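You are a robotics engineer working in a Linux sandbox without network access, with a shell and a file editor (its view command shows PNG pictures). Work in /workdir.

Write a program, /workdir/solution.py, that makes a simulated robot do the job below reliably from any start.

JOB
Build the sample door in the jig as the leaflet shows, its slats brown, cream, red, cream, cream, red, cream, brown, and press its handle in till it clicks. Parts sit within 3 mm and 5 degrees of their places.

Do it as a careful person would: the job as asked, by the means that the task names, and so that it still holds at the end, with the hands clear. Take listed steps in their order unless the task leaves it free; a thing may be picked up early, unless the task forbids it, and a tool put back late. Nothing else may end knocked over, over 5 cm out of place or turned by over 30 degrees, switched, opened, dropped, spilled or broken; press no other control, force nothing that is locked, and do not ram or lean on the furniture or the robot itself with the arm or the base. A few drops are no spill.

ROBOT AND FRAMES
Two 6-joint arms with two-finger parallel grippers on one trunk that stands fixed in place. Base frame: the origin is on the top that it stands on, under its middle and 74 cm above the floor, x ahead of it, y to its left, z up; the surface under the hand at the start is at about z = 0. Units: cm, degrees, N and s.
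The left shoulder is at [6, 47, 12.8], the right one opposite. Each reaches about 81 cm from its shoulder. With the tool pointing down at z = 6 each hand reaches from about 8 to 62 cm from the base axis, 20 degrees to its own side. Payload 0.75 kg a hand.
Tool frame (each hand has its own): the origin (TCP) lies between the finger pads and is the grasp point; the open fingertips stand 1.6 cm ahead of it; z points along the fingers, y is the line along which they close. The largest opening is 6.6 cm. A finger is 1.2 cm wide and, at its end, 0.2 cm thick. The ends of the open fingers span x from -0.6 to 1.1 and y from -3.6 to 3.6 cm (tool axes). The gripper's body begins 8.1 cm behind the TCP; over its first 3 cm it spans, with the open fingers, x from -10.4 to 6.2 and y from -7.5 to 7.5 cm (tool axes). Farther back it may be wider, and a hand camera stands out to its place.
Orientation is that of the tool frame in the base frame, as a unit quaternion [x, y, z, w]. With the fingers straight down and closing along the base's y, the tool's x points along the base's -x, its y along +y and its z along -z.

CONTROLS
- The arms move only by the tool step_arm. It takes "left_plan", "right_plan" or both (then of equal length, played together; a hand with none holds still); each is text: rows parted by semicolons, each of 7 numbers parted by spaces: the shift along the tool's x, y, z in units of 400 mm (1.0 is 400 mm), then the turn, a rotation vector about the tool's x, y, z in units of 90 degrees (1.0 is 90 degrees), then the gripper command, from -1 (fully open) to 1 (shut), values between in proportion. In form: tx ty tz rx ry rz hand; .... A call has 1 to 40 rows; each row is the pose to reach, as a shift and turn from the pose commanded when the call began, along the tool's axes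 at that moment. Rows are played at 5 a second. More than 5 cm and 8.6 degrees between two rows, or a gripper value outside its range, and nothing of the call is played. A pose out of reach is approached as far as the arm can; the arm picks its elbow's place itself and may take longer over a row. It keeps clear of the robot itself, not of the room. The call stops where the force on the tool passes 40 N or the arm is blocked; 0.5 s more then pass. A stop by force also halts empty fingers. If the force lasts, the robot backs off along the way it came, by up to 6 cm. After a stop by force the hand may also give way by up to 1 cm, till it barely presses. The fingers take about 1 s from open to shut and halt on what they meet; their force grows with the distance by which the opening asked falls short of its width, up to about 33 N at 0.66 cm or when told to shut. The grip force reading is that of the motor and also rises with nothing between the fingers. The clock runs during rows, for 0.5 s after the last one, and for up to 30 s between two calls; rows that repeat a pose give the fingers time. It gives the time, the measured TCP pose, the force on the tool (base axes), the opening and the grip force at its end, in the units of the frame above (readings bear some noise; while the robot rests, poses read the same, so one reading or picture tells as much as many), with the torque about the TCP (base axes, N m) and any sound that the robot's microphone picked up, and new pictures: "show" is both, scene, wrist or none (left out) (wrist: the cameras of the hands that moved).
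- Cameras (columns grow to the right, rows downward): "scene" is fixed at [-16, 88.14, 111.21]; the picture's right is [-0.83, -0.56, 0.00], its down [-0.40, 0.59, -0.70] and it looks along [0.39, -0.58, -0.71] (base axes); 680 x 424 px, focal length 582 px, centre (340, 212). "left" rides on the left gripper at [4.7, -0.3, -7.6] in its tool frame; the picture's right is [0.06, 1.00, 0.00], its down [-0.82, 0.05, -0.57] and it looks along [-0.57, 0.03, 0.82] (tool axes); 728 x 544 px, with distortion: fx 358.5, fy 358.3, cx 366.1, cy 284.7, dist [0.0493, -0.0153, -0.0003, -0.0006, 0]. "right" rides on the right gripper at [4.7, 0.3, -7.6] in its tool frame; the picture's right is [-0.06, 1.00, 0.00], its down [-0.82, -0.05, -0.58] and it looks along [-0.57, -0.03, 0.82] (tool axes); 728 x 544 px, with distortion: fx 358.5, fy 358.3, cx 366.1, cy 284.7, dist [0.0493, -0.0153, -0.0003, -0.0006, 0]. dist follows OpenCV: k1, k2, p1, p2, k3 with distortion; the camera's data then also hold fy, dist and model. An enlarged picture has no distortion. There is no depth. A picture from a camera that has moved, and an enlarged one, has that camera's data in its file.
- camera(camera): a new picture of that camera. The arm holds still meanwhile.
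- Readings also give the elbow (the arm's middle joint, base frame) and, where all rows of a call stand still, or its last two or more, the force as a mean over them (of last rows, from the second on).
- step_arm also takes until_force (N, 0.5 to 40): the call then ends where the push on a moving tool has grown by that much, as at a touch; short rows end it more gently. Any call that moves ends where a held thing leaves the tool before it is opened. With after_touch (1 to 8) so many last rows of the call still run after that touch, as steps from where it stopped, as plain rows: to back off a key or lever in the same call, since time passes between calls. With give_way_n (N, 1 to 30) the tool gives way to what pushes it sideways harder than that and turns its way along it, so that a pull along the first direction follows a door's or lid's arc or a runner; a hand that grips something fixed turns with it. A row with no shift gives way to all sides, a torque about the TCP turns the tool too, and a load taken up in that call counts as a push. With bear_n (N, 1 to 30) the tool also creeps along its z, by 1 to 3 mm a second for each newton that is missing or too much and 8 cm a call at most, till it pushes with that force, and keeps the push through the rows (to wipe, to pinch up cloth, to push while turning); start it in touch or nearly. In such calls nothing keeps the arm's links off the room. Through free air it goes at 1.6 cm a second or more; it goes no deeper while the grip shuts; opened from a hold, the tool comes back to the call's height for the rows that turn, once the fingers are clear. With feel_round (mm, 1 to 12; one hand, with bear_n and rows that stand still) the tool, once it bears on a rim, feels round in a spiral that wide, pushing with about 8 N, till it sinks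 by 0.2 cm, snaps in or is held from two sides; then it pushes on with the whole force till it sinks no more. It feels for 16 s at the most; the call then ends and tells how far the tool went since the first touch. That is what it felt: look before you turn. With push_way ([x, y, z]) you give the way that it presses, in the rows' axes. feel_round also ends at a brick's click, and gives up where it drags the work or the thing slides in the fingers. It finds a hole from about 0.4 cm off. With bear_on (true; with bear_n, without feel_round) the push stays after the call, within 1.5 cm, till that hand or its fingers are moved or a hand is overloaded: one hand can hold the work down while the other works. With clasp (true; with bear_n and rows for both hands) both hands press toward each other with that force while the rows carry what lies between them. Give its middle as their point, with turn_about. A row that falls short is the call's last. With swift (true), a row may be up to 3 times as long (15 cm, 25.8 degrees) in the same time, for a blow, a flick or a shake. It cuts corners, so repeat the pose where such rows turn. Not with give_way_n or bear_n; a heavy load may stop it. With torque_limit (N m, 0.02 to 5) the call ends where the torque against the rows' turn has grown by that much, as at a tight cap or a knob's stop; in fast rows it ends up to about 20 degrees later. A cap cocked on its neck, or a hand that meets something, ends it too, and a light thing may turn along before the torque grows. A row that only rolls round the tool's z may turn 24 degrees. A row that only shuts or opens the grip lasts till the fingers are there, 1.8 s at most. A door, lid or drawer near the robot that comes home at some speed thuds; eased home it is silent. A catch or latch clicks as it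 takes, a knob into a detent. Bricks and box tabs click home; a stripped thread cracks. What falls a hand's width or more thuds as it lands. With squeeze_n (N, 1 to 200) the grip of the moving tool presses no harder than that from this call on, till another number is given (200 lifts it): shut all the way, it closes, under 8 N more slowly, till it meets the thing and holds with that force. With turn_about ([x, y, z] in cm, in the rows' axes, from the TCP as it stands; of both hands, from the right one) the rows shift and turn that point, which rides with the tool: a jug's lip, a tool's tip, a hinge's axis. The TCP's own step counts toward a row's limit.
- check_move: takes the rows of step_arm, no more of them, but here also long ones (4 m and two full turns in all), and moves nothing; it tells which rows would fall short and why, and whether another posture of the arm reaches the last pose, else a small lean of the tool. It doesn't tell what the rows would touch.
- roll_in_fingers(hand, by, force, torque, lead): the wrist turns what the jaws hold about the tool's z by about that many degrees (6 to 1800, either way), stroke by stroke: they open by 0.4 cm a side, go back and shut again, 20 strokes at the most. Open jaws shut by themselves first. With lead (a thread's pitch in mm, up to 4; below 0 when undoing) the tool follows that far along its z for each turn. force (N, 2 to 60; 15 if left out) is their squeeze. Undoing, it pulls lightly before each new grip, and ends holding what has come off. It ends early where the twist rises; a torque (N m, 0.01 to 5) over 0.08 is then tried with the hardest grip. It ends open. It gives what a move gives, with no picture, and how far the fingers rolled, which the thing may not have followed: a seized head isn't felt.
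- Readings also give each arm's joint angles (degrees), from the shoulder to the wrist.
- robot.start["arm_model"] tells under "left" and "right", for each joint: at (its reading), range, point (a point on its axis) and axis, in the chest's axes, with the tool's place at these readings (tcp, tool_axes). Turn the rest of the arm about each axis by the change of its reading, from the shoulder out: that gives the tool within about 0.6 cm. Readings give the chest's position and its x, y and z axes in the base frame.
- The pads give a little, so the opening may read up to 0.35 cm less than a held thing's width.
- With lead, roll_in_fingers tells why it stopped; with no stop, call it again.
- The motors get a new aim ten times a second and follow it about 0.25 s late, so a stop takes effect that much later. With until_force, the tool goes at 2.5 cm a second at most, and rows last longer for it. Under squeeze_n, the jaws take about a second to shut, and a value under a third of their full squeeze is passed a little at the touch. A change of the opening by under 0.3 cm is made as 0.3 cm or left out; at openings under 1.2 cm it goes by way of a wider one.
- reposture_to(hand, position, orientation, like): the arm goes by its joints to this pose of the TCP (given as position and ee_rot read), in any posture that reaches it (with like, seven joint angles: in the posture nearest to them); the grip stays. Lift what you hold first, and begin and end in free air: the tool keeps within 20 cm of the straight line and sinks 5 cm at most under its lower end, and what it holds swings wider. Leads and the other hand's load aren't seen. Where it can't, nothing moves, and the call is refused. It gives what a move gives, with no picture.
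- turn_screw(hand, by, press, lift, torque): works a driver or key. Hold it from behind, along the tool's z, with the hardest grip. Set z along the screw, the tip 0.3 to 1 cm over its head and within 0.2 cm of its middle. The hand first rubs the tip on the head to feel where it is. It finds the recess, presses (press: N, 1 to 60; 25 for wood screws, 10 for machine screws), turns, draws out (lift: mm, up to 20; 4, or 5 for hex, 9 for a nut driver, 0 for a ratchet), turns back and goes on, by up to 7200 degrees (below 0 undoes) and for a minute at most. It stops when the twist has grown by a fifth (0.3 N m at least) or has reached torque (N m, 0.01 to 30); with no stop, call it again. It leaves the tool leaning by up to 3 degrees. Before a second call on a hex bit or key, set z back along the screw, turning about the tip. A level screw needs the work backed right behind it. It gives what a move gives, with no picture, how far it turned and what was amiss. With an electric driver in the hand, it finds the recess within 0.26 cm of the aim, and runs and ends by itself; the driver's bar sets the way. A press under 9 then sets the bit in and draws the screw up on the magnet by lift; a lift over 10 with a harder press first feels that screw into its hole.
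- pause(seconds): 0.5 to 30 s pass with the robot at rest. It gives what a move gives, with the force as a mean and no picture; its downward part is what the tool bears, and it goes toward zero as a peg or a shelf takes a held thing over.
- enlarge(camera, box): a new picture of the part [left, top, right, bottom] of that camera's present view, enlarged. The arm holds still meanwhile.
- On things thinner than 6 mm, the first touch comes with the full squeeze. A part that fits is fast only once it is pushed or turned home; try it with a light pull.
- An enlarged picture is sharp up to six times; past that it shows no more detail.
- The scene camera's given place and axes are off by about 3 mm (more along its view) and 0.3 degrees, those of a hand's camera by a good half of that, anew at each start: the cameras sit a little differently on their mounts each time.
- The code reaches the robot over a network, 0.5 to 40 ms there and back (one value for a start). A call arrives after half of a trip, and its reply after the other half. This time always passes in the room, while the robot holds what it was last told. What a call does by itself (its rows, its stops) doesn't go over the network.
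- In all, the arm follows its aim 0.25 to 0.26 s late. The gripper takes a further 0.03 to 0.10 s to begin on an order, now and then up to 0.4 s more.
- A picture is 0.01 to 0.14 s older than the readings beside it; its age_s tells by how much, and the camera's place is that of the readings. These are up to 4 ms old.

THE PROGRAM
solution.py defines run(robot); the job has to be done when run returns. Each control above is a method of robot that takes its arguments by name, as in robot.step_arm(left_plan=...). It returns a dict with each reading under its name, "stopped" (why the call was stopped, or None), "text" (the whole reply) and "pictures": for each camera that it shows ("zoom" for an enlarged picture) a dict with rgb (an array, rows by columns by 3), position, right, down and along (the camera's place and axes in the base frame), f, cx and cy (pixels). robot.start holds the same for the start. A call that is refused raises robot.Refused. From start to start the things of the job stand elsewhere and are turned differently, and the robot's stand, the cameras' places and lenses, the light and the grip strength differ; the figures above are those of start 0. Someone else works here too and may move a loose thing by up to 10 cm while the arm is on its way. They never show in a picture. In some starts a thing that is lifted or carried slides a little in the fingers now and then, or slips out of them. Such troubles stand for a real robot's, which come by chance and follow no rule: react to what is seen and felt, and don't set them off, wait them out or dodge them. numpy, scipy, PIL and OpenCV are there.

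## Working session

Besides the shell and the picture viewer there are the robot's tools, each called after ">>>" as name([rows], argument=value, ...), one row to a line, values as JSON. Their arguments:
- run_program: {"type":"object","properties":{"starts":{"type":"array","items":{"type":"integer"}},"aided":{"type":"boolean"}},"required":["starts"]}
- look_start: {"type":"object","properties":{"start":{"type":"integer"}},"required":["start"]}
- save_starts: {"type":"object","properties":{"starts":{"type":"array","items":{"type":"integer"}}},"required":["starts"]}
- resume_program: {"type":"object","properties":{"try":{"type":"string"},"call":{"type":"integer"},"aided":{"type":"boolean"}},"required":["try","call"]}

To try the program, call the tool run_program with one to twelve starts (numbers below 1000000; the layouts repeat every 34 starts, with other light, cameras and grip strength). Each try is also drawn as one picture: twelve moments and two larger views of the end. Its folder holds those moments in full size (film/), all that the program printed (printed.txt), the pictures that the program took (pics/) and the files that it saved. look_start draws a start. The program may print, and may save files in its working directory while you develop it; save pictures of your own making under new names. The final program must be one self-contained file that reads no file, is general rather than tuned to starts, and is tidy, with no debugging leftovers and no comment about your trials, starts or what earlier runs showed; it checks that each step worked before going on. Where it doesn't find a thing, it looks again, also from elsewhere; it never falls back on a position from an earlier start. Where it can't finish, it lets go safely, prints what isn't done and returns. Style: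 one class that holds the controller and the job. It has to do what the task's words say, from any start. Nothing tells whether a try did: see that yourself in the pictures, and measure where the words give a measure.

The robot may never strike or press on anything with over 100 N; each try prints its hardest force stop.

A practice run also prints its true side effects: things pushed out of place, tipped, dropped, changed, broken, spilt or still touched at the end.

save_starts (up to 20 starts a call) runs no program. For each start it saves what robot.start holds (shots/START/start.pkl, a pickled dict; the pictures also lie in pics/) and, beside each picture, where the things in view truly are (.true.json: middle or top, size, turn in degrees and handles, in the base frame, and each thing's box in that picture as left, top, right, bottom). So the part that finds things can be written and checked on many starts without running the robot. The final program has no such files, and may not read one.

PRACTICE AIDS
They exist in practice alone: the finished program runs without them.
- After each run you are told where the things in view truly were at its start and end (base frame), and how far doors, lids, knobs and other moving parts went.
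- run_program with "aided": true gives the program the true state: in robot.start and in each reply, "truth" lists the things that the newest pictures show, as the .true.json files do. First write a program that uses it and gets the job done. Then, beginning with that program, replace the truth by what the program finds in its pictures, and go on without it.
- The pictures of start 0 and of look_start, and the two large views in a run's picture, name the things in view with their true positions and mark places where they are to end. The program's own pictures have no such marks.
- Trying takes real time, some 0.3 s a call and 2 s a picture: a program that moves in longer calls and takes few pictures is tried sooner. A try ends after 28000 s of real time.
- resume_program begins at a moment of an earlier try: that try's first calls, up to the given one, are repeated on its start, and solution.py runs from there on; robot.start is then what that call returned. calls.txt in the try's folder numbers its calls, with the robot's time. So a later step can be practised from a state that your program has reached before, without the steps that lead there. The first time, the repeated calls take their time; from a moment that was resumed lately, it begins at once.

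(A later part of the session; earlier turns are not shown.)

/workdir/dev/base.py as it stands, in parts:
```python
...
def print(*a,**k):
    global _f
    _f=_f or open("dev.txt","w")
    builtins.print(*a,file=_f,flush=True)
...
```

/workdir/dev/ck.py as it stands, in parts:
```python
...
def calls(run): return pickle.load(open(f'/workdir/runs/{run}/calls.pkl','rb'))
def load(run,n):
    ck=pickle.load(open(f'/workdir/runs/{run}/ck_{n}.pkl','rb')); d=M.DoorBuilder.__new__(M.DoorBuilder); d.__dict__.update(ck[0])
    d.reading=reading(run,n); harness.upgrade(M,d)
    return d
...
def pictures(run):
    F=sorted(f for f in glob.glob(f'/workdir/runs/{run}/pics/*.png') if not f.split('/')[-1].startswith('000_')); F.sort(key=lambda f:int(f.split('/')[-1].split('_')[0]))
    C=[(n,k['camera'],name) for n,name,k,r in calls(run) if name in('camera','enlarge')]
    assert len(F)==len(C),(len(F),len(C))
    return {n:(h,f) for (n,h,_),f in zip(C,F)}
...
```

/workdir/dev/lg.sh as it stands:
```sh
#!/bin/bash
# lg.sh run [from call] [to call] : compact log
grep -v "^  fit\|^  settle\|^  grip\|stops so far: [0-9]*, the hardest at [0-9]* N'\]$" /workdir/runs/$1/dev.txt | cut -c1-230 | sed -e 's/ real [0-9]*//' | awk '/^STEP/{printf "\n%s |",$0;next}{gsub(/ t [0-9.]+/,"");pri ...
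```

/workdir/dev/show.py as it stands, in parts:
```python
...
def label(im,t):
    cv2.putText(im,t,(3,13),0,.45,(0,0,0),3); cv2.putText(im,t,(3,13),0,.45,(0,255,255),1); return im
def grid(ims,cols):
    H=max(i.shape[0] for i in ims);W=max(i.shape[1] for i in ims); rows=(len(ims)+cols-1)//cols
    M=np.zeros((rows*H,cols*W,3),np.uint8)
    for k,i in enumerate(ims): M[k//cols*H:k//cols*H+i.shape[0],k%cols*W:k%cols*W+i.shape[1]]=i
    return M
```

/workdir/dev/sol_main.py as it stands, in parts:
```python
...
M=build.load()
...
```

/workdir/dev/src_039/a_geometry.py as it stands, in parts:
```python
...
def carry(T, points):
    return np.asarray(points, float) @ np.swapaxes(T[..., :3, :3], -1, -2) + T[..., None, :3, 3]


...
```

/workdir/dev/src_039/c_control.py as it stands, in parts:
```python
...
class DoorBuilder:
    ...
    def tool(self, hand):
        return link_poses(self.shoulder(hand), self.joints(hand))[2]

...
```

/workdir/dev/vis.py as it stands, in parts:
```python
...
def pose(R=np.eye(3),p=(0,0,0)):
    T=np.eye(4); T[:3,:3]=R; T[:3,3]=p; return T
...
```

>>> run_program(starts=[91,92,93,94,95,96,97,98,99,100,101,102])

```text
start 91: the program ran to its end; ended at 1018 s after 727 calls; force stops 0; side effects: none; picture: runs/039_start91/film.png
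truly, at the start (base frame, cm): grooved oak stile middle [37.1, -19.1, 1.0], turned -104.0 degrees; grooved oak stile middle [45.4, -28.9, 1.0], turned -90.0 degrees; plain oak rail middle [23.7, 12.9, 1.5], turned -116.0 degrees; walnut slat middle [43.1, 39.8, 0.8], turned -88.0 degrees; maple slat middle [13.9, 29.8, 0.8], turned -109.0 degrees; cherry slat middle [47.9, 38.6, 0.8], turned -80.0 degrees; maple slat middle [39.3, 37.4, 0.8], turned -93.0 degrees; plain oak rail middle [14.2, -29.6, 1.5], turned -175.0 degrees; maple slat middle [50.8, 20.3, 0.8], turned -86.0 degrees; cherry slat middle [25.8, 35.1, 0.8], turned -62.0 degrees; maple slat middle [33.4, 51.4, 0.8], turned 88.0 degrees; walnut slat middle [32.4, 16.4, 0.8], turned -95.0 degrees; slotted oak rail middle [53.3, -36.6, 1.5], turned 178.0 degrees; brass carrying handle middle [54.8, 1.0, 0.7], turned 84.0 degrees
truly, at the end (base frame, cm): grooved oak stile middle [41.0, 0.9, 12.8], turned -90.0 degrees; grooved oak stile middle [41.0, 19.1, 12.8], turned 90.0 degrees; plain oak rail middle [41.0, 10.0, 13.9], turned -90.0 degrees; walnut slat middle [41.0, 10.0, 6.8], turned 90.0 degrees; maple slat middle [41.0, 10.0, 8.4], turned 90.0 degrees; cherry slat middle [41.0, 10.0, 10.0], turned -90.0 degrees; maple slat middle [41.0, 9.9, 16.2], turned -90.0 degrees; plain oak rail middle [41.0, 10.0, 4.5], turned -90.0 degrees; maple slat middle [41.0, 9.9, 11.6], turned -90.0 degrees; cherry slat middle [41.0, 9.9, 17.7], turned 90.0 degrees; maple slat middle [41.0, 9.9, 19.3], turned 90.0 degrees; walnut slat middle [41.0, 10.0, 20.9], turned -90.0 degrees; slotted oak rail middle [41.0, 10.0, 23.2], turned 90.0 degrees; brass carrying handle middle [41.0, 10.0, 25.9], turned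 90.0 degrees; leaflet middle [67.4, 43.0, 13.3], turned -90.0 degrees
The door is built and its handle has clicked in.
The tops of the stiles are within 0.4 mm of their places.

start 92: the program ran to its end; ended at 1166 s after 754 calls; force stops 0; side effects: none; picture: runs/039_start92/film.png
truly, at the start (base frame, cm): grooved oak stile middle [52.8, -22.9, 1.0], turned -70.0 degrees; grooved oak stile middle [51.5, -37.0, 1.0], turned -65.0 degrees; plain oak rail middle [31.2, 15.7, 1.5], turned -79.0 degrees; walnut slat middle [46.8, 29.5, 0.8], turned -90.0 degrees; maple slat middle [26.0, 35.4, 0.8], turned -88.0 degrees; cherry slat middle [60.5, 1.4, 0.8], turned -11.0 degrees; maple slat middle [40.1, 31.7, 0.8], turned -82.0 degrees; plain oak rail middle [62.8, -8.9, 1.5], turned 165.0 degrees; maple slat middle [52.2, 27.4, 0.8], turned 100.0 degrees; cherry slat middle [30.9, 37.1, 0.8], turned -91.0 degrees; maple slat middle [19.3, 10.5, 0.8], turned -61.0 degrees; walnut slat middle [13.6, 31.2, 0.8], turned -95.0 degrees; slotted oak rail middle [32.0, -7.9, 1.5], turned 81.0 degrees; brass carrying handle middle [28.2, -33.4, 0.7], turned 120.0 degrees; leaflet middle [67.4, 33.0, 13.3], turned -90.0 degrees
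truly, at the end (base frame, cm): grooved oak stile middle [41.0, -9.1, 12.8], turned -90.0 degrees; grooved oak stile middle [41.0, 9.1, 12.8], turned 90.0 degrees; plain oak rail middle [41.0, 0.0, 13.9], turned 90.0 degrees; walnut slat middle [41.0, 0.0, 6.8], turned 90.0 degrees; maple slat middle [41.0, 0.0, 19.3], turned -90.0 degrees; cherry slat middle [41.0, 0.0, 17.7], turned 90.0 degrees; maple slat middle [41.0, 0.0, 8.4], turned -90.0 degrees; plain oak rail middle [41.0, 0.0, 4.5], turned 90.0 degrees; maple slat middle [41.0, 0.0, 11.6], turned -90.0 degrees; cherry slat middle [41.0, 0.0, 10.0], turned -90.0 degrees; maple slat middle [41.0, 0.0, 16.2], turned -90.0 degrees; walnut slat middle [41.0, 0.0, 20.9], turned -90.0 degrees; slotted oak rail middle [41.0, 0.1, 23.2], turned -90.0 degrees; brass carrying handle middle [41.0, 0.1, 25.9], turned 90.0 degrees
Part 12: the left arm was stopped on its way.
The door is built and its handle has clicked in.
The tops of the stiles are within 0.6 mm of their places.

start 93: the program ran to its end; ended at 1229 s after 815 calls; force stops 0; side effects: none; picture: runs/039_start93/film.png
truly, at the start (base frame, cm): grooved oak stile middle [36.9, -27.1, 1.0], turned -92.0 degrees; grooved oak stile middle [46.8, -37.8, 1.0], turned -92.0 degrees; plain oak rail middle [17.9, -9.5, 1.5], turned 99.0 degrees; walnut slat middle [29.3, 12.1, 0.8], turned 95.0 degrees; maple slat middle [8.9, 23.5, 0.8], turned -59.0 degrees; cherry slat middle [50.9, 24.9, 0.8], turned -91.0 degrees; maple slat middle [44.2, 42.0, 0.8], turned -85.0 degrees; plain oak rail middle [42.0, -45.4, 1.5], turned 17.0 degrees; maple slat middle [54.8, 35.0, 0.8], turned -93.0 degrees; cherry slat middle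 [21.3, 36.5, 0.8], turned -117.0 degrees; maple slat middle [34.2, 31.6, 0.8], turned -64.0 degrees; walnut slat middle [47.8, 16.9, 0.8], turned 92.0 degrees; slotted oak rail middle [56.9, -2.7, 1.5], turned 81.0 degrees; brass carrying handle middle [33.3, -18.7, 0.7], turned -103.0 degrees; leaflet middle [67.4, 33.0, 13.3], turned -90.0 degrees
truly, at the end (base frame, cm): grooved oak stile middle [41.0, -9.1, 12.8], turned -90.0 degrees; grooved oak stile middle [41.0, 9.1, 12.8], turned 90.0 degrees; plain oak rail middle [41.0, 0.0, 13.9], turned 90.0 degrees; walnut slat middle [41.0, 0.0, 6.8], turned 90.0 degrees; maple slat middle [41.0, 0.0, 16.2], turned 90.0 degrees; cherry slat middle [41.0, 0.0, 17.7], turned -90.0 degrees; maple slat middle [41.0, 0.0, 8.4], turned -90.0 degrees; plain oak rail middle [41.0, 0.0, 4.5], turned -90.0 degrees; maple slat middle [41.0, 0.0, 19.3], turned 90.0 degrees; cherry slat middle [41.0, 0.0, 10.0], turned -90.0 degrees; maple slat middle [41.0, 0.0, 11.6], turned 90.0 degrees; walnut slat middle [40.9, 0.0, 20.9], turned 90.0 degrees; slotted oak rail middle [41.0, 0.1, 23.2], turned -90.0 degrees; brass carrying handle middle [41.0, 0.1, 25.9], turned 91.0 degrees
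Part 6: the left arm was stopped on its way.
Part 8: the rail has slipped out of the right hand.
Part 8: the rail doesn't go in.
Part 9: the slat has slipped out of the left hand.
The door is built and its handle has clicked in.
The tops of the stiles are within 1.0 mm of their places.

start 94: the program ran to its end; ended at 1096 s after 745 calls; force stops 0; side effects: none; picture: runs/039_start94/film.png
truly, at the start (base frame, cm): grooved oak stile middle [54.5, -18.4, 1.0], turned -81.0 degrees; grooved oak stile middle [48.3, -27.2, 1.0], turned -83.0 degrees; plain oak rail middle [15.3, -9.0, 1.5], turned 137.0 degrees; walnut slat middle [45.8, 35.7, 0.8], turned 81.0 degrees; maple slat middle [24.3, 30.8, 0.8], turned -92.0 degrees; cherry slat middle [52.0, 22.5, 0.8], turned -90.0 degrees; maple slat middle [38.7, 31.8, 0.8], turned -91.0 degrees; plain oak rail middle [8.6, -27.5, 1.5], turned 140.0 degrees; maple slat middle [55.4, 34.2, 0.8], turned -90.0 degrees; cherry slat middle [11.7, 10.7, 0.8], turned -129.0 degrees; maple slat middle [35.6, 19.7, 0.8], turned -169.0 degrees; walnut slat middle [32.6, 37.9, 0.8], turned -70.0 degrees; slotted oak rail middle [62.3, -1.9, 1.5], turned 25.0 degrees; brass carrying handle middle [29.3, 1.2, 0.7], turned -67.0 degrees; leaflet middle [67.5, 33.1, 13.3], turned -90.0 degrees
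truly, at the end (base frame, cm): grooved oak stile middle [41.0, -9.1, 12.8], turned -90.0 degrees; grooved oak stile middle [41.0, 9.1, 12.8], turned 90.0 degrees; plain oak rail middle [41.0, 0.0, 13.9], turned -90.0 degrees; walnut slat middle [41.0, 0.1, 20.9], turned -90.0 degrees; maple slat middle [41.0, 0.0, 16.2], turned -90.0 degrees; cherry slat middle [41.0, 0.0, 10.0], turned -90.0 degrees; maple slat middle [41.0, 0.0, 11.6], turned 90.0 degrees; plain oak rail middle [41.0, 0.0, 4.5], turned -90.0 degrees; maple slat middle [41.0, 0.0, 19.3], turned 90.0 degrees; cherry slat middle [41.0, 0.0, 17.7], turned -90.0 degrees; maple slat middle [41.0, 0.0, 8.4], turned -90.0 degrees; walnut slat middle [41.0, 0.0, 6.8], turned 90.0 degrees; slotted oak rail middle [41.0, 0.0, 23.2], turned 90.0 degrees; brass carrying handle middle [41.0, 0.0, 25.9], turned 90.0 degrees; leaflet middle [67.5, 33.1, 13.3], turned -90.0 degrees
Part 2: the right hand doesn't get to the stile.
The door is built and its handle has clicked in.
The tops of the stiles are within 1.4 mm of their places.

start 95: the program ran to its end; ended at 1066 s after 741 calls; force stops 0; side effects: none; picture: runs/039_start95/film.png
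truly, at the start (base frame, cm): grooved oak stile middle [43.5, -22.9, 1.0], turned -84.0 degrees; grooved oak stile middle [49.6, -39.0, 1.0], turned -89.0 degrees; plain oak rail middle [13.4, 12.3, 1.5], turned 138.0 degrees; walnut slat middle [47.1, 37.1, 0.8], turned -85.0 degrees; maple slat middle [16.7, 33.7, 0.8], turned 15.0 degrees; cherry slat middle [51.5, 25.7, 0.8], turned 87.0 degrees; maple slat middle [38.9, 30.1, 0.8], turned 85.0 degrees; plain oak rail middle [13.0, -9.9, 1.5], turned -54.0 degrees; maple slat middle [55.1, 31.0, 0.8], turned -90.0 degrees; cherry slat middle [24.1, 21.1, 0.8], turned 87.0 degrees; maple slat middle [31.9, 26.5, 0.8], turned -69.0 degrees; walnut slat middle [58.4, 1.0, 0.8], turned -167.0 degrees; slotted oak rail middle [15.4, -34.3, 1.5], turned 148.0 degrees; brass carrying handle middle [31.3, 1.6, 0.7], turned -127.0 degrees
truly, at the end (base frame, cm): grooved oak stile middle [41.0, 9.1, 12.8], turned 90.0 degrees; grooved oak stile middle [41.0, -9.1, 12.8], turned -90.0 degrees; plain oak rail middle [41.0, 0.0, 4.5], turned -90.0 degrees; walnut slat middle [41.0, 0.0, 6.8], turned -90.0 degrees; maple slat middle [41.0, 0.0, 11.6], turned 90.0 degrees; cherry slat middle [41.0, 0.0, 10.0], turned -90.0 degrees; maple slat middle [41.0, 0.0, 8.4], turned 90.0 degrees; plain oak rail middle [41.0, 0.0, 13.9], turned 90.0 degrees; maple slat middle [41.0, 0.1, 19.3], turned 90.0 degrees; cherry slat middle [41.0, 0.0, 17.7], turned -90.0 degrees; maple slat middle [41.0, 0.0, 16.2], turned -90.0 degrees; walnut slat middle [41.0, 0.1, 20.9], turned -90.0 degrees; slotted oak rail middle [41.0, -0.1, 23.2], turned 90.0 degrees; brass carrying handle middle [41.0, -0.1, 25.9], turned 90.0 degrees
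Part 1: the slat isn't where it was.
The door is built and its handle has clicked in.
The tops of the stiles are within 1.2 mm of their places.

start 96: the program ran to its end; ended at 1108 s after 752 calls; force stops 0; side effects: none; picture: runs/039_start96/film.png
truly, at the start (base frame, cm): grooved oak stile middle [47.8, -21.8, 1.0], turned -97.0 degrees; grooved oak stile middle [45.4, -39.6, 1.0], turned -86.0 degrees; plain oak rail middle [23.8, 4.8, 1.5], turned 179.0 degrees; walnut slat middle [27.1, 12.0, 0.8], turned 18.0 degrees; maple slat middle [8.3, 24.7, 0.8], turned -124.0 degrees; cherry slat middle [51.9, 32.5, 0.8], turned -70.0 degrees; maple slat middle [38.1, 29.7, 0.8], turned -96.0 degrees; plain oak rail middle [20.6, -32.9, 1.5], turned -44.0 degrees; maple slat middle [51.9, 13.1, 0.8], turned 78.0 degrees; cherry slat middle [24.1, 19.0, 0.8], turned 172.0 degrees; maple slat middle [29.7, 32.2, 0.8], turned -108.0 degrees; walnut slat middle [45.1, 32.3, 0.8], turned -97.0 degrees; slotted oak rail middle [45.9, -48.7, 1.5], turned -174.0 degrees; brass carrying handle middle [28.2, -2.5, 0.7], turned -38.0 degrees
truly, at the end (base frame, cm): grooved oak stile middle [41.0, 9.2, 12.8], turned 90.0 degrees; grooved oak stile middle [41.0, -9.1, 12.8], turned -90.0 degrees; plain oak rail middle [41.0, 0.0, 13.9], turned -90.0 degrees; walnut slat middle [41.0, 0.0, 20.9], turned -90.0 degrees; maple slat middle [41.0, 0.0, 16.2], turned -90.0 degrees; cherry slat middle [41.0, 0.0, 17.7], turned 90.0 degrees; maple slat middle [41.0, 0.0, 8.4], turned -90.0 degrees; plain oak rail middle [41.0, 0.0, 4.5], turned 90.0 degrees; maple slat middle [41.0, 0.0, 19.3], turned 90.0 degrees; cherry slat middle [41.0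, 0.0, 10.0], turned -90.0 degrees; maple slat middle [41.0, 0.0, 11.6], turned -90.0 degrees; walnut slat middle [41.0, 0.0, 6.8], turned 90.0 degrees; slotted oak rail middle [41.0, 0.2, 23.2], turned -90.0 degrees; brass carrying handle middle [41.0, 0.2, 25.9], turned 90.0 degrees
Part 6: the left arm was stopped on its way.
Part 11: no free way for the right arm.
Part 11: no free way for the left arm.
Part 11: no free way for the left arm.
Part 11: no free way for the left arm.
Part 11: no free way for the left arm.
The door is built and its handle has clicked in.
The tops of the stiles are within 1.5 mm of their places.

start 97: the program ran to its end; ended at 2152 s after 1261 calls; force stops 1, the hardest at 41 N; side effects: sd handle was dropped, not set down; picture: runs/039_start97/film.png
truly, at the start (base frame, cm): grooved oak stile middle [43.9, -32.8, 1.0], turned -110.0 degrees; grooved oak stile middle [49.3, -46.7, 1.0], turned -96.0 degrees; plain oak rail middle [16.9, -16.9, 1.5], turned -127.0 degrees; walnut slat middle [46.3, 11.7, 0.8], turned -19.0 degrees; maple slat middle [32.6, 35.4, 0.8], turned 77.0 degrees; cherry slat middle [47.6, 31.9, 0.8], turned -106.0 degrees; maple slat middle [25.7, 7.0, 0.8], turned -70.0 degrees; plain oak rail middle [27.9, -44.1, 1.5], turned 83.0 degrees; maple slat middle [58.5, -1.8, 0.8], turned 32.0 degrees; cherry slat middle [11.9, 4.9, 0.8], turned 79.0 degrees; maple slat middle [31.7, 3.1, 0.8], turned 89.0 degrees; walnut slat middle [42.2, 26.0, 0.8], turned -90.0 degrees; slotted oak rail middle [56.9, -11.3, 1.5], turned -176.0 degrees; brass carrying handle middle [51.1, -19.6, 0.7], turned 79.0 degrees; leaflet middle [67.3, 28.7, 13.3], turned -91.0 degrees
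truly, at the end (base frame, cm): grooved oak stile middle [41.1, -14.1, 12.8], turned -90.0 degrees; grooved oak stile middle [41.0, 4.2, 12.8], turned 90.0 degrees; plain oak rail middle [41.1, -4.9, 13.9], turned -90.0 degrees; walnut slat middle [41.1, -4.8, 21.0], turned -90.0 degrees; maple slat middle [41.0, -4.9, 8.4], turned -90.0 degrees; cherry slat middle [41.1, -4.9, 17.8], turned -90.0 degrees; maple slat middle [41.1, -4.9, 11.6], turned -90.0 degrees; plain oak rail middle [41.0, -4.9, 4.5], turned -90.0 degrees; maple slat middle [41.1, -4.9, 16.2], turned -89.0 degrees; cherry slat middle [41.1, -5.0, 10.0], turned -90.0 degrees; maple slat middle [41.1, -4.9, 19.4], turned -90.0 degrees; walnut slat middle [41.0, -4.9, 6.8], turned -90.0 degrees; slotted oak rail middle [29.9, -22.1, 2.1], turned 126.0 degrees; brass carrying handle middle [31.9, -20.5, 1.5], turned -54.0 degrees
Part 8: the right arm was stopped on its way.
Part 11: the slat has slipped out of the left hand.
Part 14: the handle isn't in the door.
Part 14: the handle isn't made out over the door.
Part 14: the handle isn't in the door.
Part 14: no brass handle is to be seen.
Part 14: no brass handle is to be seen.
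Part 14: the handle isn't made out over the door.
Part 14: the handle isn't in the door.
Part 14: no brass handle is to be seen.
Part 14: no brass handle is to be seen.
Part 14: no brass handle is to be seen.
Part 14: no brass handle is to be seen.
Not done: the handle can't be brought into its place. Not in place: brass handle.

start 98: the program ran to its end; ended at 1237 s after 849 calls; force stops 0; side effects: none; picture: runs/039_start98/film.png
truly, at the start (base frame, cm): grooved oak stile middle [48.1, -17.3, 1.0], turned -108.0 degrees; grooved oak stile middle [45.0, -27.2, 1.0], turned -88.0 degrees; plain oak rail middle [56.9, 12.8, 1.5], turned -52.0 degrees; walnut slat middle [46.7, 38.7, 0.8], turned 86.0 degrees; maple slat middle [24.5, 36.3, 0.8], turned -84.0 degrees; cherry slat middle [50.8, 42.5, 0.8], turned -88.0 degrees; maple slat middle [29.7, 40.1, 0.8], turned 95.0 degrees; plain oak rail middle [23.9, 11.4, 1.5], turned -90.0 degrees; maple slat middle [54.9, 43.6, 0.8], turned -94.0 degrees; cherry slat middle [17.7, 26.7, 0.8], turned -82.0 degrees; maple slat middle [36.6, 37.7, 0.8], turned -104.0 degrees; walnut slat middle [42.1, 41.8, 0.8], turned -90.0 degrees; slotted oak rail middle [18.8, -24.4, 1.5], turned 109.0 degrees; brass carrying handle middle [38.1, -8.0, 0.9], turned 0.0 degrees; leaflet middle [67.4, 43.0, 13.3], turned -90.0 degrees
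truly, at the end (base frame, cm): grooved oak stile middle [41.0, 0.9, 12.8], turned -90.0 degrees; grooved oak stile middle [41.0, 19.1, 12.8], turned 90.0 degrees; plain oak rail middle [41.0, 9.9, 13.9], turned 90.0 degrees; walnut slat middle [41.0, 9.9, 20.9], turned 90.0 degrees; maple slat middle [41.0, 10.0, 8.4], turned 90.0 degrees; cherry slat middle [41.0, 9.9, 17.7], turned 90.0 degrees; maple slat middle [41.0, 10.0, 11.6], turned -90.0 degrees; plain oak rail middle [41.0, 10.0, 4.5], turned -90.0 degrees; maple slat middle [41.0, 9.9, 19.3], turned 90.0 degrees; cherry slat middle [41.0, 10.0, 10.0], turned 90.0 degrees; maple slat middle [41.0, 9.9, 16.2], turned 90.0 degrees; walnut slat middle [41.0, 10.0, 6.8], turned -90.0 degrees; slotted oak rail middle [41.0, 10.0, 23.2], turned 90.0 degrees; brass carrying handle middle [41.0, 10.0, 25.9], turned 91.0 degrees; leaflet middle [67.4, 43.0, 13.3], turned -90.0 degrees
Part 1: the rail has slipped out of the left hand.
Part 3: the rail has slid too far to be handed over like this.
Part 5: the left arm was stopped on its way.
Part 12: the slat has slipped out of the left hand.
The door is built and its handle has clicked in.
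The tops of the stiles are within 1.4 mm of their places.

start 99: the program ran to its end; ended at 1221 s after 836 calls; force stops 0; side effects: none; picture: runs/039_start99/film.png
truly, at the start (base frame, cm): grooved oak stile middle [45.3, -17.1, 1.0], turned -64.0 degrees; grooved oak stile middle [48.2, -30.4, 1.0], turned -91.0 degrees; plain oak rail middle [22.0, 17.1, 1.5], turned -93.0 degrees; walnut slat middle [36.8, 45.3, 0.8], turned 75.0 degrees; maple slat middle [23.5, 42.3, 0.8], turned -96.0 degrees; cherry slat middle [48.4, 38.8, 0.8], turned 79.0 degrees; maple slat middle [47.4, 27.8, 0.8], turned -4.0 degrees; maple slat middle [55.1, 43.9, 0.8], turned -89.0 degrees; cherry slat middle [29.8, 39.0, 0.8], turned -96.0 degrees; maple slat middle [4.1, 23.7, 0.8], turned 53.0 degrees; walnut slat middle [42.8, 42.9, 0.8], turned -97.0 degrees; slotted oak rail middle [53.8, 2.8, 1.5], turned 100.0 degrees; brass carrying handle middle [30.0, 4.4, 0.7], turned -166.0 degrees; leaflet middle [67.2, 43.5, 13.3], turned -91.0 degrees
truly, at the end (base frame, cm): grooved oak stile middle [41.0, 0.9, 12.8], turned -90.0 degrees; grooved oak stile middle [41.0, 19.1, 12.8], turned 90.0 degrees; plain oak rail middle [41.0, 10.0, 4.5], turned 90.0 degrees; walnut slat middle [41.0, 10.0, 6.8], turned 90.0 degrees; maple slat middle [41.0, 10.0, 19.3], turned -90.0 degrees; cherry slat middle [41.0, 10.0, 10.0], turned 90.0 degrees; maple slat middle [41.0, 10.0, 11.6], turned 90.0 degrees; plain oak rail middle [41.0, 10.0, 13.9], turned 90.0 degrees; maple slat middle [41.0, 10.0, 16.2], turned -90.0 degrees; cherry slat middle [41.0, 10.0, 17.7], turned 90.0 degrees; maple slat middle [41.0, 10.0, 8.4], turned -90.0 degrees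; walnut slat middle [41.0, 10.0, 20.9], turned -90.0 degrees; slotted oak rail middle [41.0, 10.1, 23.2], turned 90.0 degrees; brass carrying handle middle [41.0, 10.1, 25.9], turned 90.0 degrees; leaflet middle [67.2, 43.5, 13.3], turned -91.0 degrees
Part 2: the stile isn't where it was.
Part 3: the rail has slipped out of the right hand.
Part 7: the slat has slipped out of the left hand.
The door is built and its handle has clicked in.
The tops of the stiles are within 1.7 mm of their places.

start 100: the program ran to its end; ended at 1292 s after 830 calls; force stops 0; side effects: none; picture: runs/039_start100/film.png
truly, at the start (base frame, cm): grooved oak stile middle [42.7, -28.6, 1.0], turned -105.0 degrees; grooved oak stile middle [45.6, -37.5, 1.0], turned -86.0 degrees; plain oak rail middle [11.0, -12.0, 1.5], turned 90.0 degrees; walnut slat middle [47.6, 31.9, 0.8], turned -95.0 degrees; maple slat middle [36.1, 35.5, 0.8], turned -75.0 degrees; cherry slat middle [53.1, 36.9, 0.8], turned -85.0 degrees; maple slat middle [20.8, 10.8, 0.8], turned -3.0 degrees; plain oak rail middle [36.6, -17.7, 1.5], turned -24.0 degrees; maple slat middle [55.4, 1.7, 0.8], turned 77.0 degrees; cherry slat middle [24.9, 34.0, 0.8], turned -83.0 degrees; maple slat middle [9.2, 26.9, 0.8], turned -101.0 degrees; walnut slat middle [30.2, 26.0, 0.8], turned -85.0 degrees; slotted oak rail middle [56.8, -47.5, 1.5], turned 140.0 degrees; brass carrying handle middle [29.5, 3.1, 0.7], turned 76.0 degrees; leaflet middle [67.3, 34.4, 13.3], turned -89.0 degrees
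truly, at the end (base frame, cm): grooved oak stile middle [41.0, 9.1, 12.8], turned 90.0 degrees; grooved oak stile middle [41.0, -9.1, 12.8], turned -90.0 degrees; plain oak rail middle [41.0, 0.0, 13.9], turned 90.0 degrees; walnut slat middle [41.0, 0.0, 6.8], turned -90.0 degrees; maple slat middle [41.0, 0.0, 11.6], turned -90.0 degrees; cherry slat middle [41.0, 0.0, 10.0], turned -90.0 degrees; maple slat middle [41.0, -0.1, 19.3], turned 90.0 degrees; plain oak rail middle [41.0, 0.0, 4.5], turned -90.0 degrees; maple slat middle [41.0, 0.0, 16.2], turned 90.0 degrees; cherry slat middle [41.0, -0.1, 17.7], turned -90.0 degrees; maple slat middle [41.0, 0.0, 8.4], turned 90.0 degrees; walnut slat middle [41.0, -0.1, 20.9], turned 90.0 degrees; slotted oak rail middle [41.0, 0.1, 23.2], turned 90.0 degrees; brass carrying handle middle [41.0, 0.1, 25.9], turned 90.0 degrees; leaflet middle [67.3, 34.4, 13.3], turned -89.0 degrees
The door is built and its handle has clicked in.
The tops of the stiles are within 0.7 mm of their places.

start 101: the program ran to its end; ended at 1085 s after 700 calls; force stops 0; side effects: none; picture: runs/039_start101/film.png
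truly, at the start (base frame, cm): grooved oak stile middle [53.2, -40.7, 1.0], turned -98.0 degrees; grooved oak stile middle [45.0, -50.7, 1.0], turned -85.0 degrees; plain oak rail middle [27.6, 4.6, 1.5], turned -134.0 degrees; walnut slat middle [49.5, 0.6, 0.8], turned 120.0 degrees; maple slat middle [25.0, 21.0, 0.8], turned -90.0 degrees; cherry slat middle [42.5, 18.8, 0.8], turned 91.0 degrees; maple slat middle [37.4, 18.2, 0.8], turned -94.0 degrees; plain oak rail middle [14.1, -28.0, 1.5], turned -108.0 degrees; maple slat middle [49.9, 19.0, 0.8], turned 114.0 degrees; cherry slat middle [30.3, 23.9, 0.8], turned -89.0 degrees; maple slat middle [33.6, 21.0, 0.8], turned -90.0 degrees; walnut slat middle [9.4, 14.4, 0.8], turned 49.0 degrees; slotted oak rail middle [54.5, -26.4, 1.5], turned 13.0 degrees; brass carrying handle middle [24.1, -9.1, 0.7], turned 165.0 degrees; leaflet middle [66.2, 20.7, 13.3], turned -92.0 degrees
truly, at the end (base frame, cm): grooved oak stile middle [41.0, -19.1, 12.8], turned -90.0 degrees; grooved oak stile middle [41.0, -0.9, 12.8], turned 90.0 degrees; plain oak rail middle [41.0, -10.0, 4.5], turned -90.0 degrees; walnut slat middle [41.0, -10.0, 6.8], turned -90.0 degrees; maple slat middle [41.0, -10.0, 11.6], turned -90.0 degrees; cherry slat middle [41.0, -10.0, 10.0], turned 90.0 degrees; maple slat middle [41.0, -10.0, 8.4], turned -90.0 degrees; plain oak rail middle [41.0, -10.0, 13.9], turned 90.0 degrees; maple slat middle [41.0, -10.0, 19.3], turned -90.0 degrees; cherry slat middle [41.0, -10.0, 17.7], turned -90.0 degrees; maple slat middle [41.0, -10.0, 16.2], turned 90.0 degrees; walnut slat middle [41.0, -10.0, 20.9], turned 90.0 degrees; slotted oak rail middle [41.0, -10.0, 23.2], turned 90.0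 degrees; brass carrying handle middle [41.0, -10.0, 25.9], turned 90.0 degrees
The door is built and its handle has clicked in.
The tops of the stiles are within 1.6 mm of their places.

start 102: the program ran to its end; ended at 1242 s after 818 calls; force stops 0; side effects: none; picture: runs/039_start102/film.png
truly, at the start (base frame, cm): grooved oak stile middle [41.5, -35.9, 1.0], turned -82.0 degrees; grooved oak stile middle [35.7, -47.1, 1.0], turned -95.0 degrees; plain oak rail middle [42.1, -25.4, 1.5], turned 175.0 degrees; walnut slat middle [49.4, 27.2, 0.8], turned -76.0 degrees; maple slat middle [4.9, 15.2, 0.8], turned -134.0 degrees; cherry slat middle [49.8, 8.2, 0.8], turned 127.0 degrees; maple slat middle [31.6, 27.1, 0.8], turned -105.0 degrees; plain oak rail middle [12.6, -27.8, 1.5], turned -124.0 degrees; maple slat middle [55.1, 26.0, 0.8], turned -90.0 degrees; cherry slat middle [22.0, 23.9, 0.8], turned -75.0 degrees; maple slat middle [18.0, 3.1, 0.8], turned -16.0 degrees; walnut slat middle [39.0, 21.7, 0.8], turned -107.0 degrees; slotted oak rail middle [58.3, -9.8, 1.5], turned -90.0 degrees; brass carrying handle middle [34.6, -0.9, 0.8], turned -88.0 degrees; leaflet middle [67.4, 28.0, 13.3], turned -90.0 degrees
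truly, at the end (base frame, cm): grooved oak stile middle [41.0, -14.1, 12.8], turned -90.0 degrees; grooved oak stile middle [41.0, 4.1, 12.8], turned 90.0 degrees; plain oak rail middle [41.0, -5.0, 13.9], turned -90.0 degrees; walnut slat middle [41.0, -4.9, 6.8], turned -90.0 degrees; maple slat middle [41.0, -5.0, 19.3], turned -90.0 degrees; cherry slat middle [41.0, -4.9, 10.0], turned 90.0 degrees; maple slat middle [41.0, -5.0, 16.2], turned -90.0 degrees; plain oak rail middle [41.0, -5.0, 4.5], turned 90.0 degrees; maple slat middle [41.0, -5.0, 11.6], turned -90.0 degrees; cherry slat middle [41.0, -5.0, 17.7], turned 90.0 degrees; maple slat middle [41.0, -4.9, 8.4], turned -90.0 degrees; walnut slat middle [41.0, -5.0, 20.9], turned 90.0 degrees; slotted oak rail middle [41.0, -4.9, 23.2], turned 90.0 degrees; brass carrying handle middle [41.0, -4.9, 25.9], turned 90.0 degrees
Part 2: the stile isn't where it was.
Part 8: the right arm was stopped on its way.
The door is built and its handle has clicked in.
The tops of the stiles are within 1.4 mm of their places.
```

```bash
cd /workdir; grep -v "^  settle\|^  grip\|locate" runs/039_start97/dev.txt | awk '/^STEP 13/{f=1} f' | cut -c1-210 | head -75
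```

```text
STEP 13 None call 685 t 1021.0
confirm [] call 685 t 1021.0 real 1201
  fit 202 call 686 36:1.00 0:0.00 0:0.00 20:1.00 4:1.00 6:1.00 | [-0.04 -0.08 -0.12  2.47  0.25 -0.2 ] [ 0.16 -0.14 -0.26  0.15  0.25 -0.02] [0. 0. 0. 0. 0. 0.] 0.1s
  heights [-0.16 -0.08]
STEP 13 None call 686 t 1021.0
pick ['handle'] call 686 t 1021.0 real 1202
  fit 203 call 688 97:0.97 | [-0.01 -0.01  0.05  0.06  0.06  0.05] [-0.13 -0.12  0.    0.01 -0.04  0.89] 0.1s
  fit 204 call 691 65:0.95 | [ 0.02  0.01  0.   -0.12 -0.   -0.03] [ 0.01 -0.02  0.   -0.09  0.02 -0.3 ] 0.1s
STEP 13 right call 695 t 1033.3
  fit 205 call 696 57:0.96 | [-0.04 -0.01 -0.01 -1.43  0.52  0.28] [0. 0. 0. 0. 0. 0.] 0.1s
watch ['handle'] call 696 t 1033.3 real 1215
step_aside ['left'] call 697 t 1036.5 real 1218
  fit 206 call 702 93:0.86 40:1.00 3:1.00 4:1.00 4:0.75 30:0.97 | [-0.01 -0.    0.23  0.21 -0.89 -0.06] [-0.01 -0.05  0.04 -0.07 -0.07  0.01] [-0.04 -0.05 -0.18 -0.01  0.07 -0.02] 0.3s
  fit 207 call 709 96:0.92 33:1.00 4:1.00 5:1.00 5:0.80 27:0.96 | [ 0.01  0.02  0.    0.25 -0.1   0.18] [-0.   -0.03  0.02 -0.09 -0.1  -0.02] [-0.   -0.09 -0.16 -0.06  0.09  0.05] 0.2s
  fit 208 call 712 86:0.87 29:1.00 2:1.00 14:1.00 5:1.00 19:1.00 | [-0.    0.03 -0.02  1.62  0.13 -0.21] [ 0.03 -0.12 -0.03 -0.07 -0.06 -0.1 ] [ 0.04 -0.03 -0.1   0.01 -0.    0.1 ] 0.2s
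  trace thread 0 [ 2.93 -0.12 -0.78 -3.07 -0.12 -0.73] [-2.    0.46 -0.03]
STEP 14 None call 715 t 1070.3
confirm [] call 715 t 1070.3 real 1273
  fit 209 call 716 71:0.94 0:0.00 16:0.94 0:0.00 3:1.00 20:0.95 | [-0.   -0.05  0.02  0.98 -0.25 -0.19] [-0.03 -0.04  0.03 -0.05 -0.03 -0.08] [-0.   -0.    0.01  0.13 -0.   -0.04] 0.1s
  heights [0.01 0.04]
press ['handle'] call 716 t 1070.3 real 1274
  fit 210 call 719 50:0.96 47:1.00 36:1.00 0:0.00 8:0.88 23:0.78 | [ 0.01  0.04  0.07 -3.23  0.38  0.22] [-0.12  0.08 -0.02 -0.14  0.01 -0.09] [-0.   -0.01 -0.   -0.11  0.03  0.13] 0.1s
  heights [0.11 0.09]
  trace press 0.0 1.2 -0.22 False
  trace press 0.5 3.5 -0.12 False
  trace press 1.0 5.0 -0.12 False
  trace press 1.5 6.3 -0.07 False
  trace press 2.0 8.1 -0.05 False
  trace press 2.5 11.5 -0.02 False
  trace press 3.0 14.6 0.01 False
  trace press 3.5 17.7 0.11 False
  note ['heard: snap']
  trace press 4.0 21.1 0.18 True
step_aside ['left'] call 732 t 1094.1 real 1319
  note ['heard: thud']
  fit 211 call 735 74:0.23 0:0.00 22:0.95 14:1.00 0:0.00 31:0.81 | [ 0.03  0.17  0.06 -0.61  0.8   0.38] [-0.17  0.14  0.2   0.07 -0.01  0.1 ] [-0.01 -0.03  0.01  0.49  0.01 -0.47] 0.1s
  fit 212 call 735 76:0.26 0:0.00 22:0.95 14:1.00 4:1.00 32:0.81 | [-0.01  0.01 -0.83  0.85 -1.7  -0.28] [-0.08  0.11  0.16  0.02  0.04  0.01] [-0.   -0.02  0.02  0.35  0.21 -0.52] 0.1s
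  heights None
  fit 213 call 737 78:0.42 52:0.77 27:1.00 34:1.00 9:0.00 40:0.75 | [-0.03  0.1   0.07  0.32 -0.03  0.01] [ 0.18  0.1  -0.06 -0.26 -0.11 -0.04] [ 0.03 -0.01  0.    0.1   0.28 -1.08] 0.2s
  fit 214 call 737 78:0.47 51:0.76 27:1.00 34:1.00 9:0.56 41:0.76 | [-0.03  0.13 -0.79  0.19  0.06 -0.02] [ 0.18  0.12 -0.06 -0.25 -0.11 -0.06] [ 0.03 -0.01  0.    0.11  0.3  -1.08] 0.2s
  heights None
  fit 215 call 739 77:0.44 40:0.85 33:1.00 20:1.00 17:0.88 29:0.66 | [-0.02 -0.1   0.41  0.81 -2.5  -0.08] [-0.04  0.09 -0.11 -0.18 -0.02 -0.25] [-0.   -0.01  0.01  0.03  0.18 -0.4 ] 0.2s
  fit 216 call 739 77:0.51 40:0.88 33:1.00 21:1.00 9:1.00 30:0.77 | [ 0.02  0.13 -0.47  1.93 -2.8   0.33] [-0.21  0.   -0.09 -0.27  0.15 -0.15] [-0.01 -0.01 -0.01 -0.06 -0.06 -0.39] 0.2s
  heights None
  fit 217 call 741 67:0.45 40:0.95 35:0.94 39:1.00 1:1.00 35:0.71 | [ 0.02 -0.14 -0.    1.19 -0.42  0.07] [-0.07 -0.07  0.01 -0.28  0.08  0.12] [ 0.01 -0.01  0.    0.08 -0.15 -0.32] 0.2s
  fit 218 call 741 77:0.40 39:0.95 35:0.94 39:1.00 0:0.00 36:0.69 | [-0.01 -0.01 -0.78  0.07  0.2  -0.29] [-0.05 -0.02  0.04 -0.22  0.08  0.06] [ 0.01 -0.01  0.    0.1  -0.11 -0.33] 0.2s
  heights None
PRINT Part 14: the handle isn't in the door.
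STEP 13 None call 741 t 1107.9
  fit 219 call 743 14:1.00 | [-0.1   0.    0.06  0.02 -0.06 -0.07] 0.0s
step_aside ['left'] call 743 t 1111.7 real 1339
  fit 220 call 746 89:0.87 | [-0.06  0.13 -0.08  0.13  0.12  0.1 ] 0.1s
examine [] call 746 t 1121.2 real 1348
  fit 221 call 750 279:0.80 | [ 0.26 -0.05 -0.01  0.01 -1.   -0.12] [-0.02  0.01 -0.    0.01 -0.01  0.01] [-0.02 -0.06 -0.11 -0.06  0.04 -0.01] 0.2s
  fit 222 call 750 276:0.78 | [ 0.21 -0.5   0.16  1.1   0.53  6.55] [-0.08  0.03 -0.01 -0.   -0.06  0.02] [ 0.    0.01 -0.06 -0.05  0.03 -0.03] 0.2s
  fit 223 call 750 281:0.79 | [ 1.09 -1.61  0.42 -1.08  0.45  9.37] [-0.04  0.09 -0.05 -0.07 -0.12  0.09] [-0.05 -0.37 -0.05  0.12 -0.14 -0.05] 0.2s
  fit 224 call 750 279:0.77 | [ 0.67 -1.28  0.19  0.   -0.77 -0.22] [-0.01  0.02 -0.   -0.   -0.01  0.02] [-0.03 -0.04 -0.1  -0.05  0.04 -0.03] 0.2s
  fit 225 call 750 279:0.77 | [ 0.6  -0.87  0.14 -0.82  2.71 12.29] [-0.02  0.02 -0.03  0.   -0.01  0.01] [-0.02 -0.07 -0.11 -0.04  0.02 -0.01] 0.2s
  fit 226 call 752 38:0.95 | [-0.11 -0.05  0.    0.   -0.16 -0.13] 0.0s
examine [] call 752 t 1133.4 real 1359
  fit 227 call 756 255:0.79 | [ 1.82 -1.78 -0.32  4.23 -1.27 10.21] [-0.12  0.03  0.04  0.05 -0.12  0.04] [ 0.02 -0.03 -0.05  0.02  0.08 -0.  ] 0.2s
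  fit 228 call 756 255:0.80 | [ 0.52 -0.44 -0.08  4.82 -1.13  6.22] [-0.08 -0.01  0.05  0.03 -0.1   0.  ] [ 0.03 -0.05 -0.    0.05  0.07 -0.04] 0.2s
  fit 229 call 756 258:0.76 | [ 1.05 -0.52 -0.19  4.77 -1.13 12.07] [-0.04 -0.03  0.04  0.02 -0.14  0.05] [ 0.    0.09 -0.04 -0.01  0.08 -0.03] 0.2s
  fit 230 call 756 256:0.79 | [ 0.36 -0.44 -0.13  4.54  0.57  6.31] [-0.08 -0.02  0.05  0.03 -0.09 -0.01] [ 0.03 -0.05 -0.01  0.05  0.04 -0.02] 0.2s
  fit 231 call 756 250:0.70 | [ 1.4  -2.33 -0.3  13.27  0.34  0.75] [ 0.01  0.09  0.09 -0.08 -0.17  0.22] [-0.03 -0.32 -0.23  0.14 -0.13 -0.07] 0.3s
  fit 232 call 756 257:0.79 | [-0.2  -0.1   0.07  4.74  0.3   0.19] [-0.08 -0.02  0.06  0.03 -0.1  -0.01] [ 0.05 -0.1   0.    0.06  0.05 -0.03] 0.3s
inspect ['handle'] call 756 t 1140.9 real 1365
STEP 13 None call 758 t 1146.9
  fit 233 call 760 80:0.81 | [ 0.05 -0.07 -0.08  0.13  0.01  0.02] 0.1s
  fit 234 call 763 41:0.61 | [-0.01  0.02 -0.04 -0.05  0.11 -0.04] 0.1s
examine [] call 763 t 1158.6 real 1379
step_aside ['left'] call 763 t 1158.6 real 1379
  fit 235 call 768 278:0.71 | [ 0.15 -0.05  0.03  4.78 -0.7  -0.08] [-0.04 -0.04 -0.01 -0.    0.04  0.03] [ 0.02 -0.02 -0.02 -0.04  0.02 -0.01] 0.2s
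  fit 236 call 768 278:0.72 | [ 0.27 -0.43  0.08  3.17 -0.9   5.58] [-0.01 -0.   -0.   -0.02  0.03  0.06] [ 0.03 -0.08 -0.08 -0.12  0.01  0.01] 0.2s
  fit 237 call 768 278:0.71 | [ 1.34 -1.8   0.24  1.71  0.43  9.35] [ 0.    0.02 -0.01 -0.03  0.04  0.05] [ 0.01 -0.01 -0.05 -0.06  0.02 -0.03] 0.2s
```

```bash
cd /workdir; dev/lg.sh 039_start96 | grep "STEP 10" | cut -c1-420
```

```text
STEP 10 None call 514 t 781.9 | confirm [] call 514;   heights [-0.23 -0.21];
STEP 10 None call 515 t 781.9 | pick ['slat'] call 515;
STEP 10 left call 525 t 795.1 | hand_over ['left'] call 526; PRINT Part 11: no free way for the right arm.;
STEP 10 left call 531 t 804.3 | hand_over ['left'] call 532; step_aside ['right'] call 532; PRINT Part 11: no free way for the left arm.;
STEP 10 left call 534 t 806.5 | hand_over ['left'] call 535; step_aside ['right'] call 535; PRINT Part 11: no free way for the left arm.;
STEP 10 left call 537 t 809.0 | hand_over ['left'] call 538; step_aside ['right'] call 538; PRINT Part 11: no free way for the left arm.;
STEP 10 left call 540 t 811.3 | hand_over ['left'] call 541; step_aside ['right'] call 541; PRINT Part 11: no free way for the left arm.;
STEP 10 left call 543 t 813.5 | hand_over ['left'] call 544; step_aside ['right'] call 544;
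STEP 10 right call 558 t 833.1 | watch ['slat'] call 559;   trace thread 0 [ 8.47  0.07 -1.   -7.53 -0.1  -1.02] [ 0.33 -0.07  0.62];
```

```bash
cd /workdir/dev; python - <<'EOF'
from ck import *
run='039_start97'; C=calls(run); P=pictures(run); d=load(run,715)
print(d.jig.pose[:2,3])
for n,name,k,r in C:
    if 716<n<=737 and name in('step_arm','reposture_to'):
        h='left' if 'left_plan' in k else 'right'; d.reading=r; T=d.tool(h)
        print(n,h,len(k[h+'_plan'].split(';')),r['time_s'],M.carry(T,[(0.6,0,1.6)])[0].round(2),T[:3,2].round(2),T[:3,1].round(2),r[h+'_force'],r[h+'_grip_width'],r['stopped'],r.get('heard'))
ks=[k for k in sorted(P) if 710<k<747]; print(ks)
ims=[show.label(cv2.resize(cv2.imread(P[k][1]),(480,360)),f'{k} {P[k][0]}') for k in ks[:9]]
cv2.imwrite('/tmp/m1.png',show.grid(ims,3))
EOF
```

```text
[41.23 -5.1 ]
717 right 30 1077.1 [40.19 -8.76 31.55] [ 0.01  0.69 -0.72] [-0.04  0.72  0.69] [-2.9, -1.2, -2.0] 6.6 None None
718 right 2 1078.0 [41.45 -5.29 31.39] [ 0.    0.76 -0.65] [0.01 0.65 0.76] [-2.7, -1.4, -1.0] 6.6 None None
720 right 1 1079.7 [41.49 -5.11 31.52] [-0.    0.77 -0.64] [0.01 0.64 0.77] [-1.7, -0.8, -0.3] 0.0 None None
721 right 4 1081.0 [41.32 -5.09 28.34] [ 0.03  0.75 -0.66] [-0.03  0.66  0.75] [4.2, 3.2, 0.9] 0.0 None None
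722 right 1 1081.8 [41.04 -4.95 28.92] [ 0.03  0.77 -0.64] [-0.05  0.64  0.76] [3.8, 1.5, 0.9] 0.0 None None
723 right 4 1083.1 [41.05 -4.89 28.34] [ 0.03  0.77 -0.64] [-0.04  0.64  0.77] [3.8, 2.1, 2.1] 0.0 None None
724 right 2 1084.0 [41.01 -4.84 28.25] [ 0.04  0.77 -0.63] [-0.05  0.63  0.77] [3.0, 2.9, 4.4] 0.0 None None
725 right 2 1084.9 [40.92 -4.83 28.26] [ 0.04  0.78 -0.63] [-0.05  0.63  0.78] [3.1, 2.7, 5.9] 0.0 None None
726 right 2 1085.9 [40.81 -4.82 28.22] [ 0.04  0.79 -0.62] [-0.05  0.62  0.78] [2.3, 1.5, 7.2] 0.0 None None
727 right 3 1087.0 [40.85 -4.8  28.21] [ 0.05  0.79 -0.61] [-0.05  0.62  0.79] [3.2, 1.9, 9.0] 0.0 None None
728 right 3 1088.1 [40.84 -4.75 28.19] [ 0.06  0.79 -0.6 ] [-0.05  0.61  0.79] [1.8, 0.6, 12.4] 0.0 None None
729 right 3 1089.3 [40.88 -4.71 28.17] [ 0.07  0.8  -0.6 ] [-0.05  0.6   0.8 ] [1.0, -0.6, 15.5] 0.0 None None
730 right 3 1090.5 [40.97 -4.62 28.08] [ 0.06  0.81 -0.59] [-0.06  0.59  0.81] [1.4, -0.8, 18.6] 0.0 None None
731 right 3 1091.6 [41.16 -4.68 28.02] [ 0.07  0.81 -0.58] [-0.06  0.59  0.81] [1.0, -0.4, 22.0] 0.0 None snap
732 right 10 1094.1 [40.85 -4.84 31.84] [ 0.04  0.77 -0.64] [-0.05  0.64  0.77] [-2.2, -2.0, -3.3] 0.0 None None
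733 left 18 1098.3 [27.69 47.18 26.16] [ 0.  0. -1.] [0. 1. 0.] [1.2, 0.0, 1.5] 6.6 None None
734 right 9 1100.6 [ 34.28 -10.05  38.14] [ 0.48  0.33 -0.81] [-0.36  0.92  0.16] [1.0, 1.7, -1.6] 6.6 None thud
736 left 14 1104.3 [29.88  1.77 33.27] [ 0.41 -0.61 -0.68] [ 0.07  0.77 -0.64] [-1.1, 3.5, -1.8] 6.6 None None
[711, 712, 716, 719, 735, 737, 739, 741, 743, 746]
```

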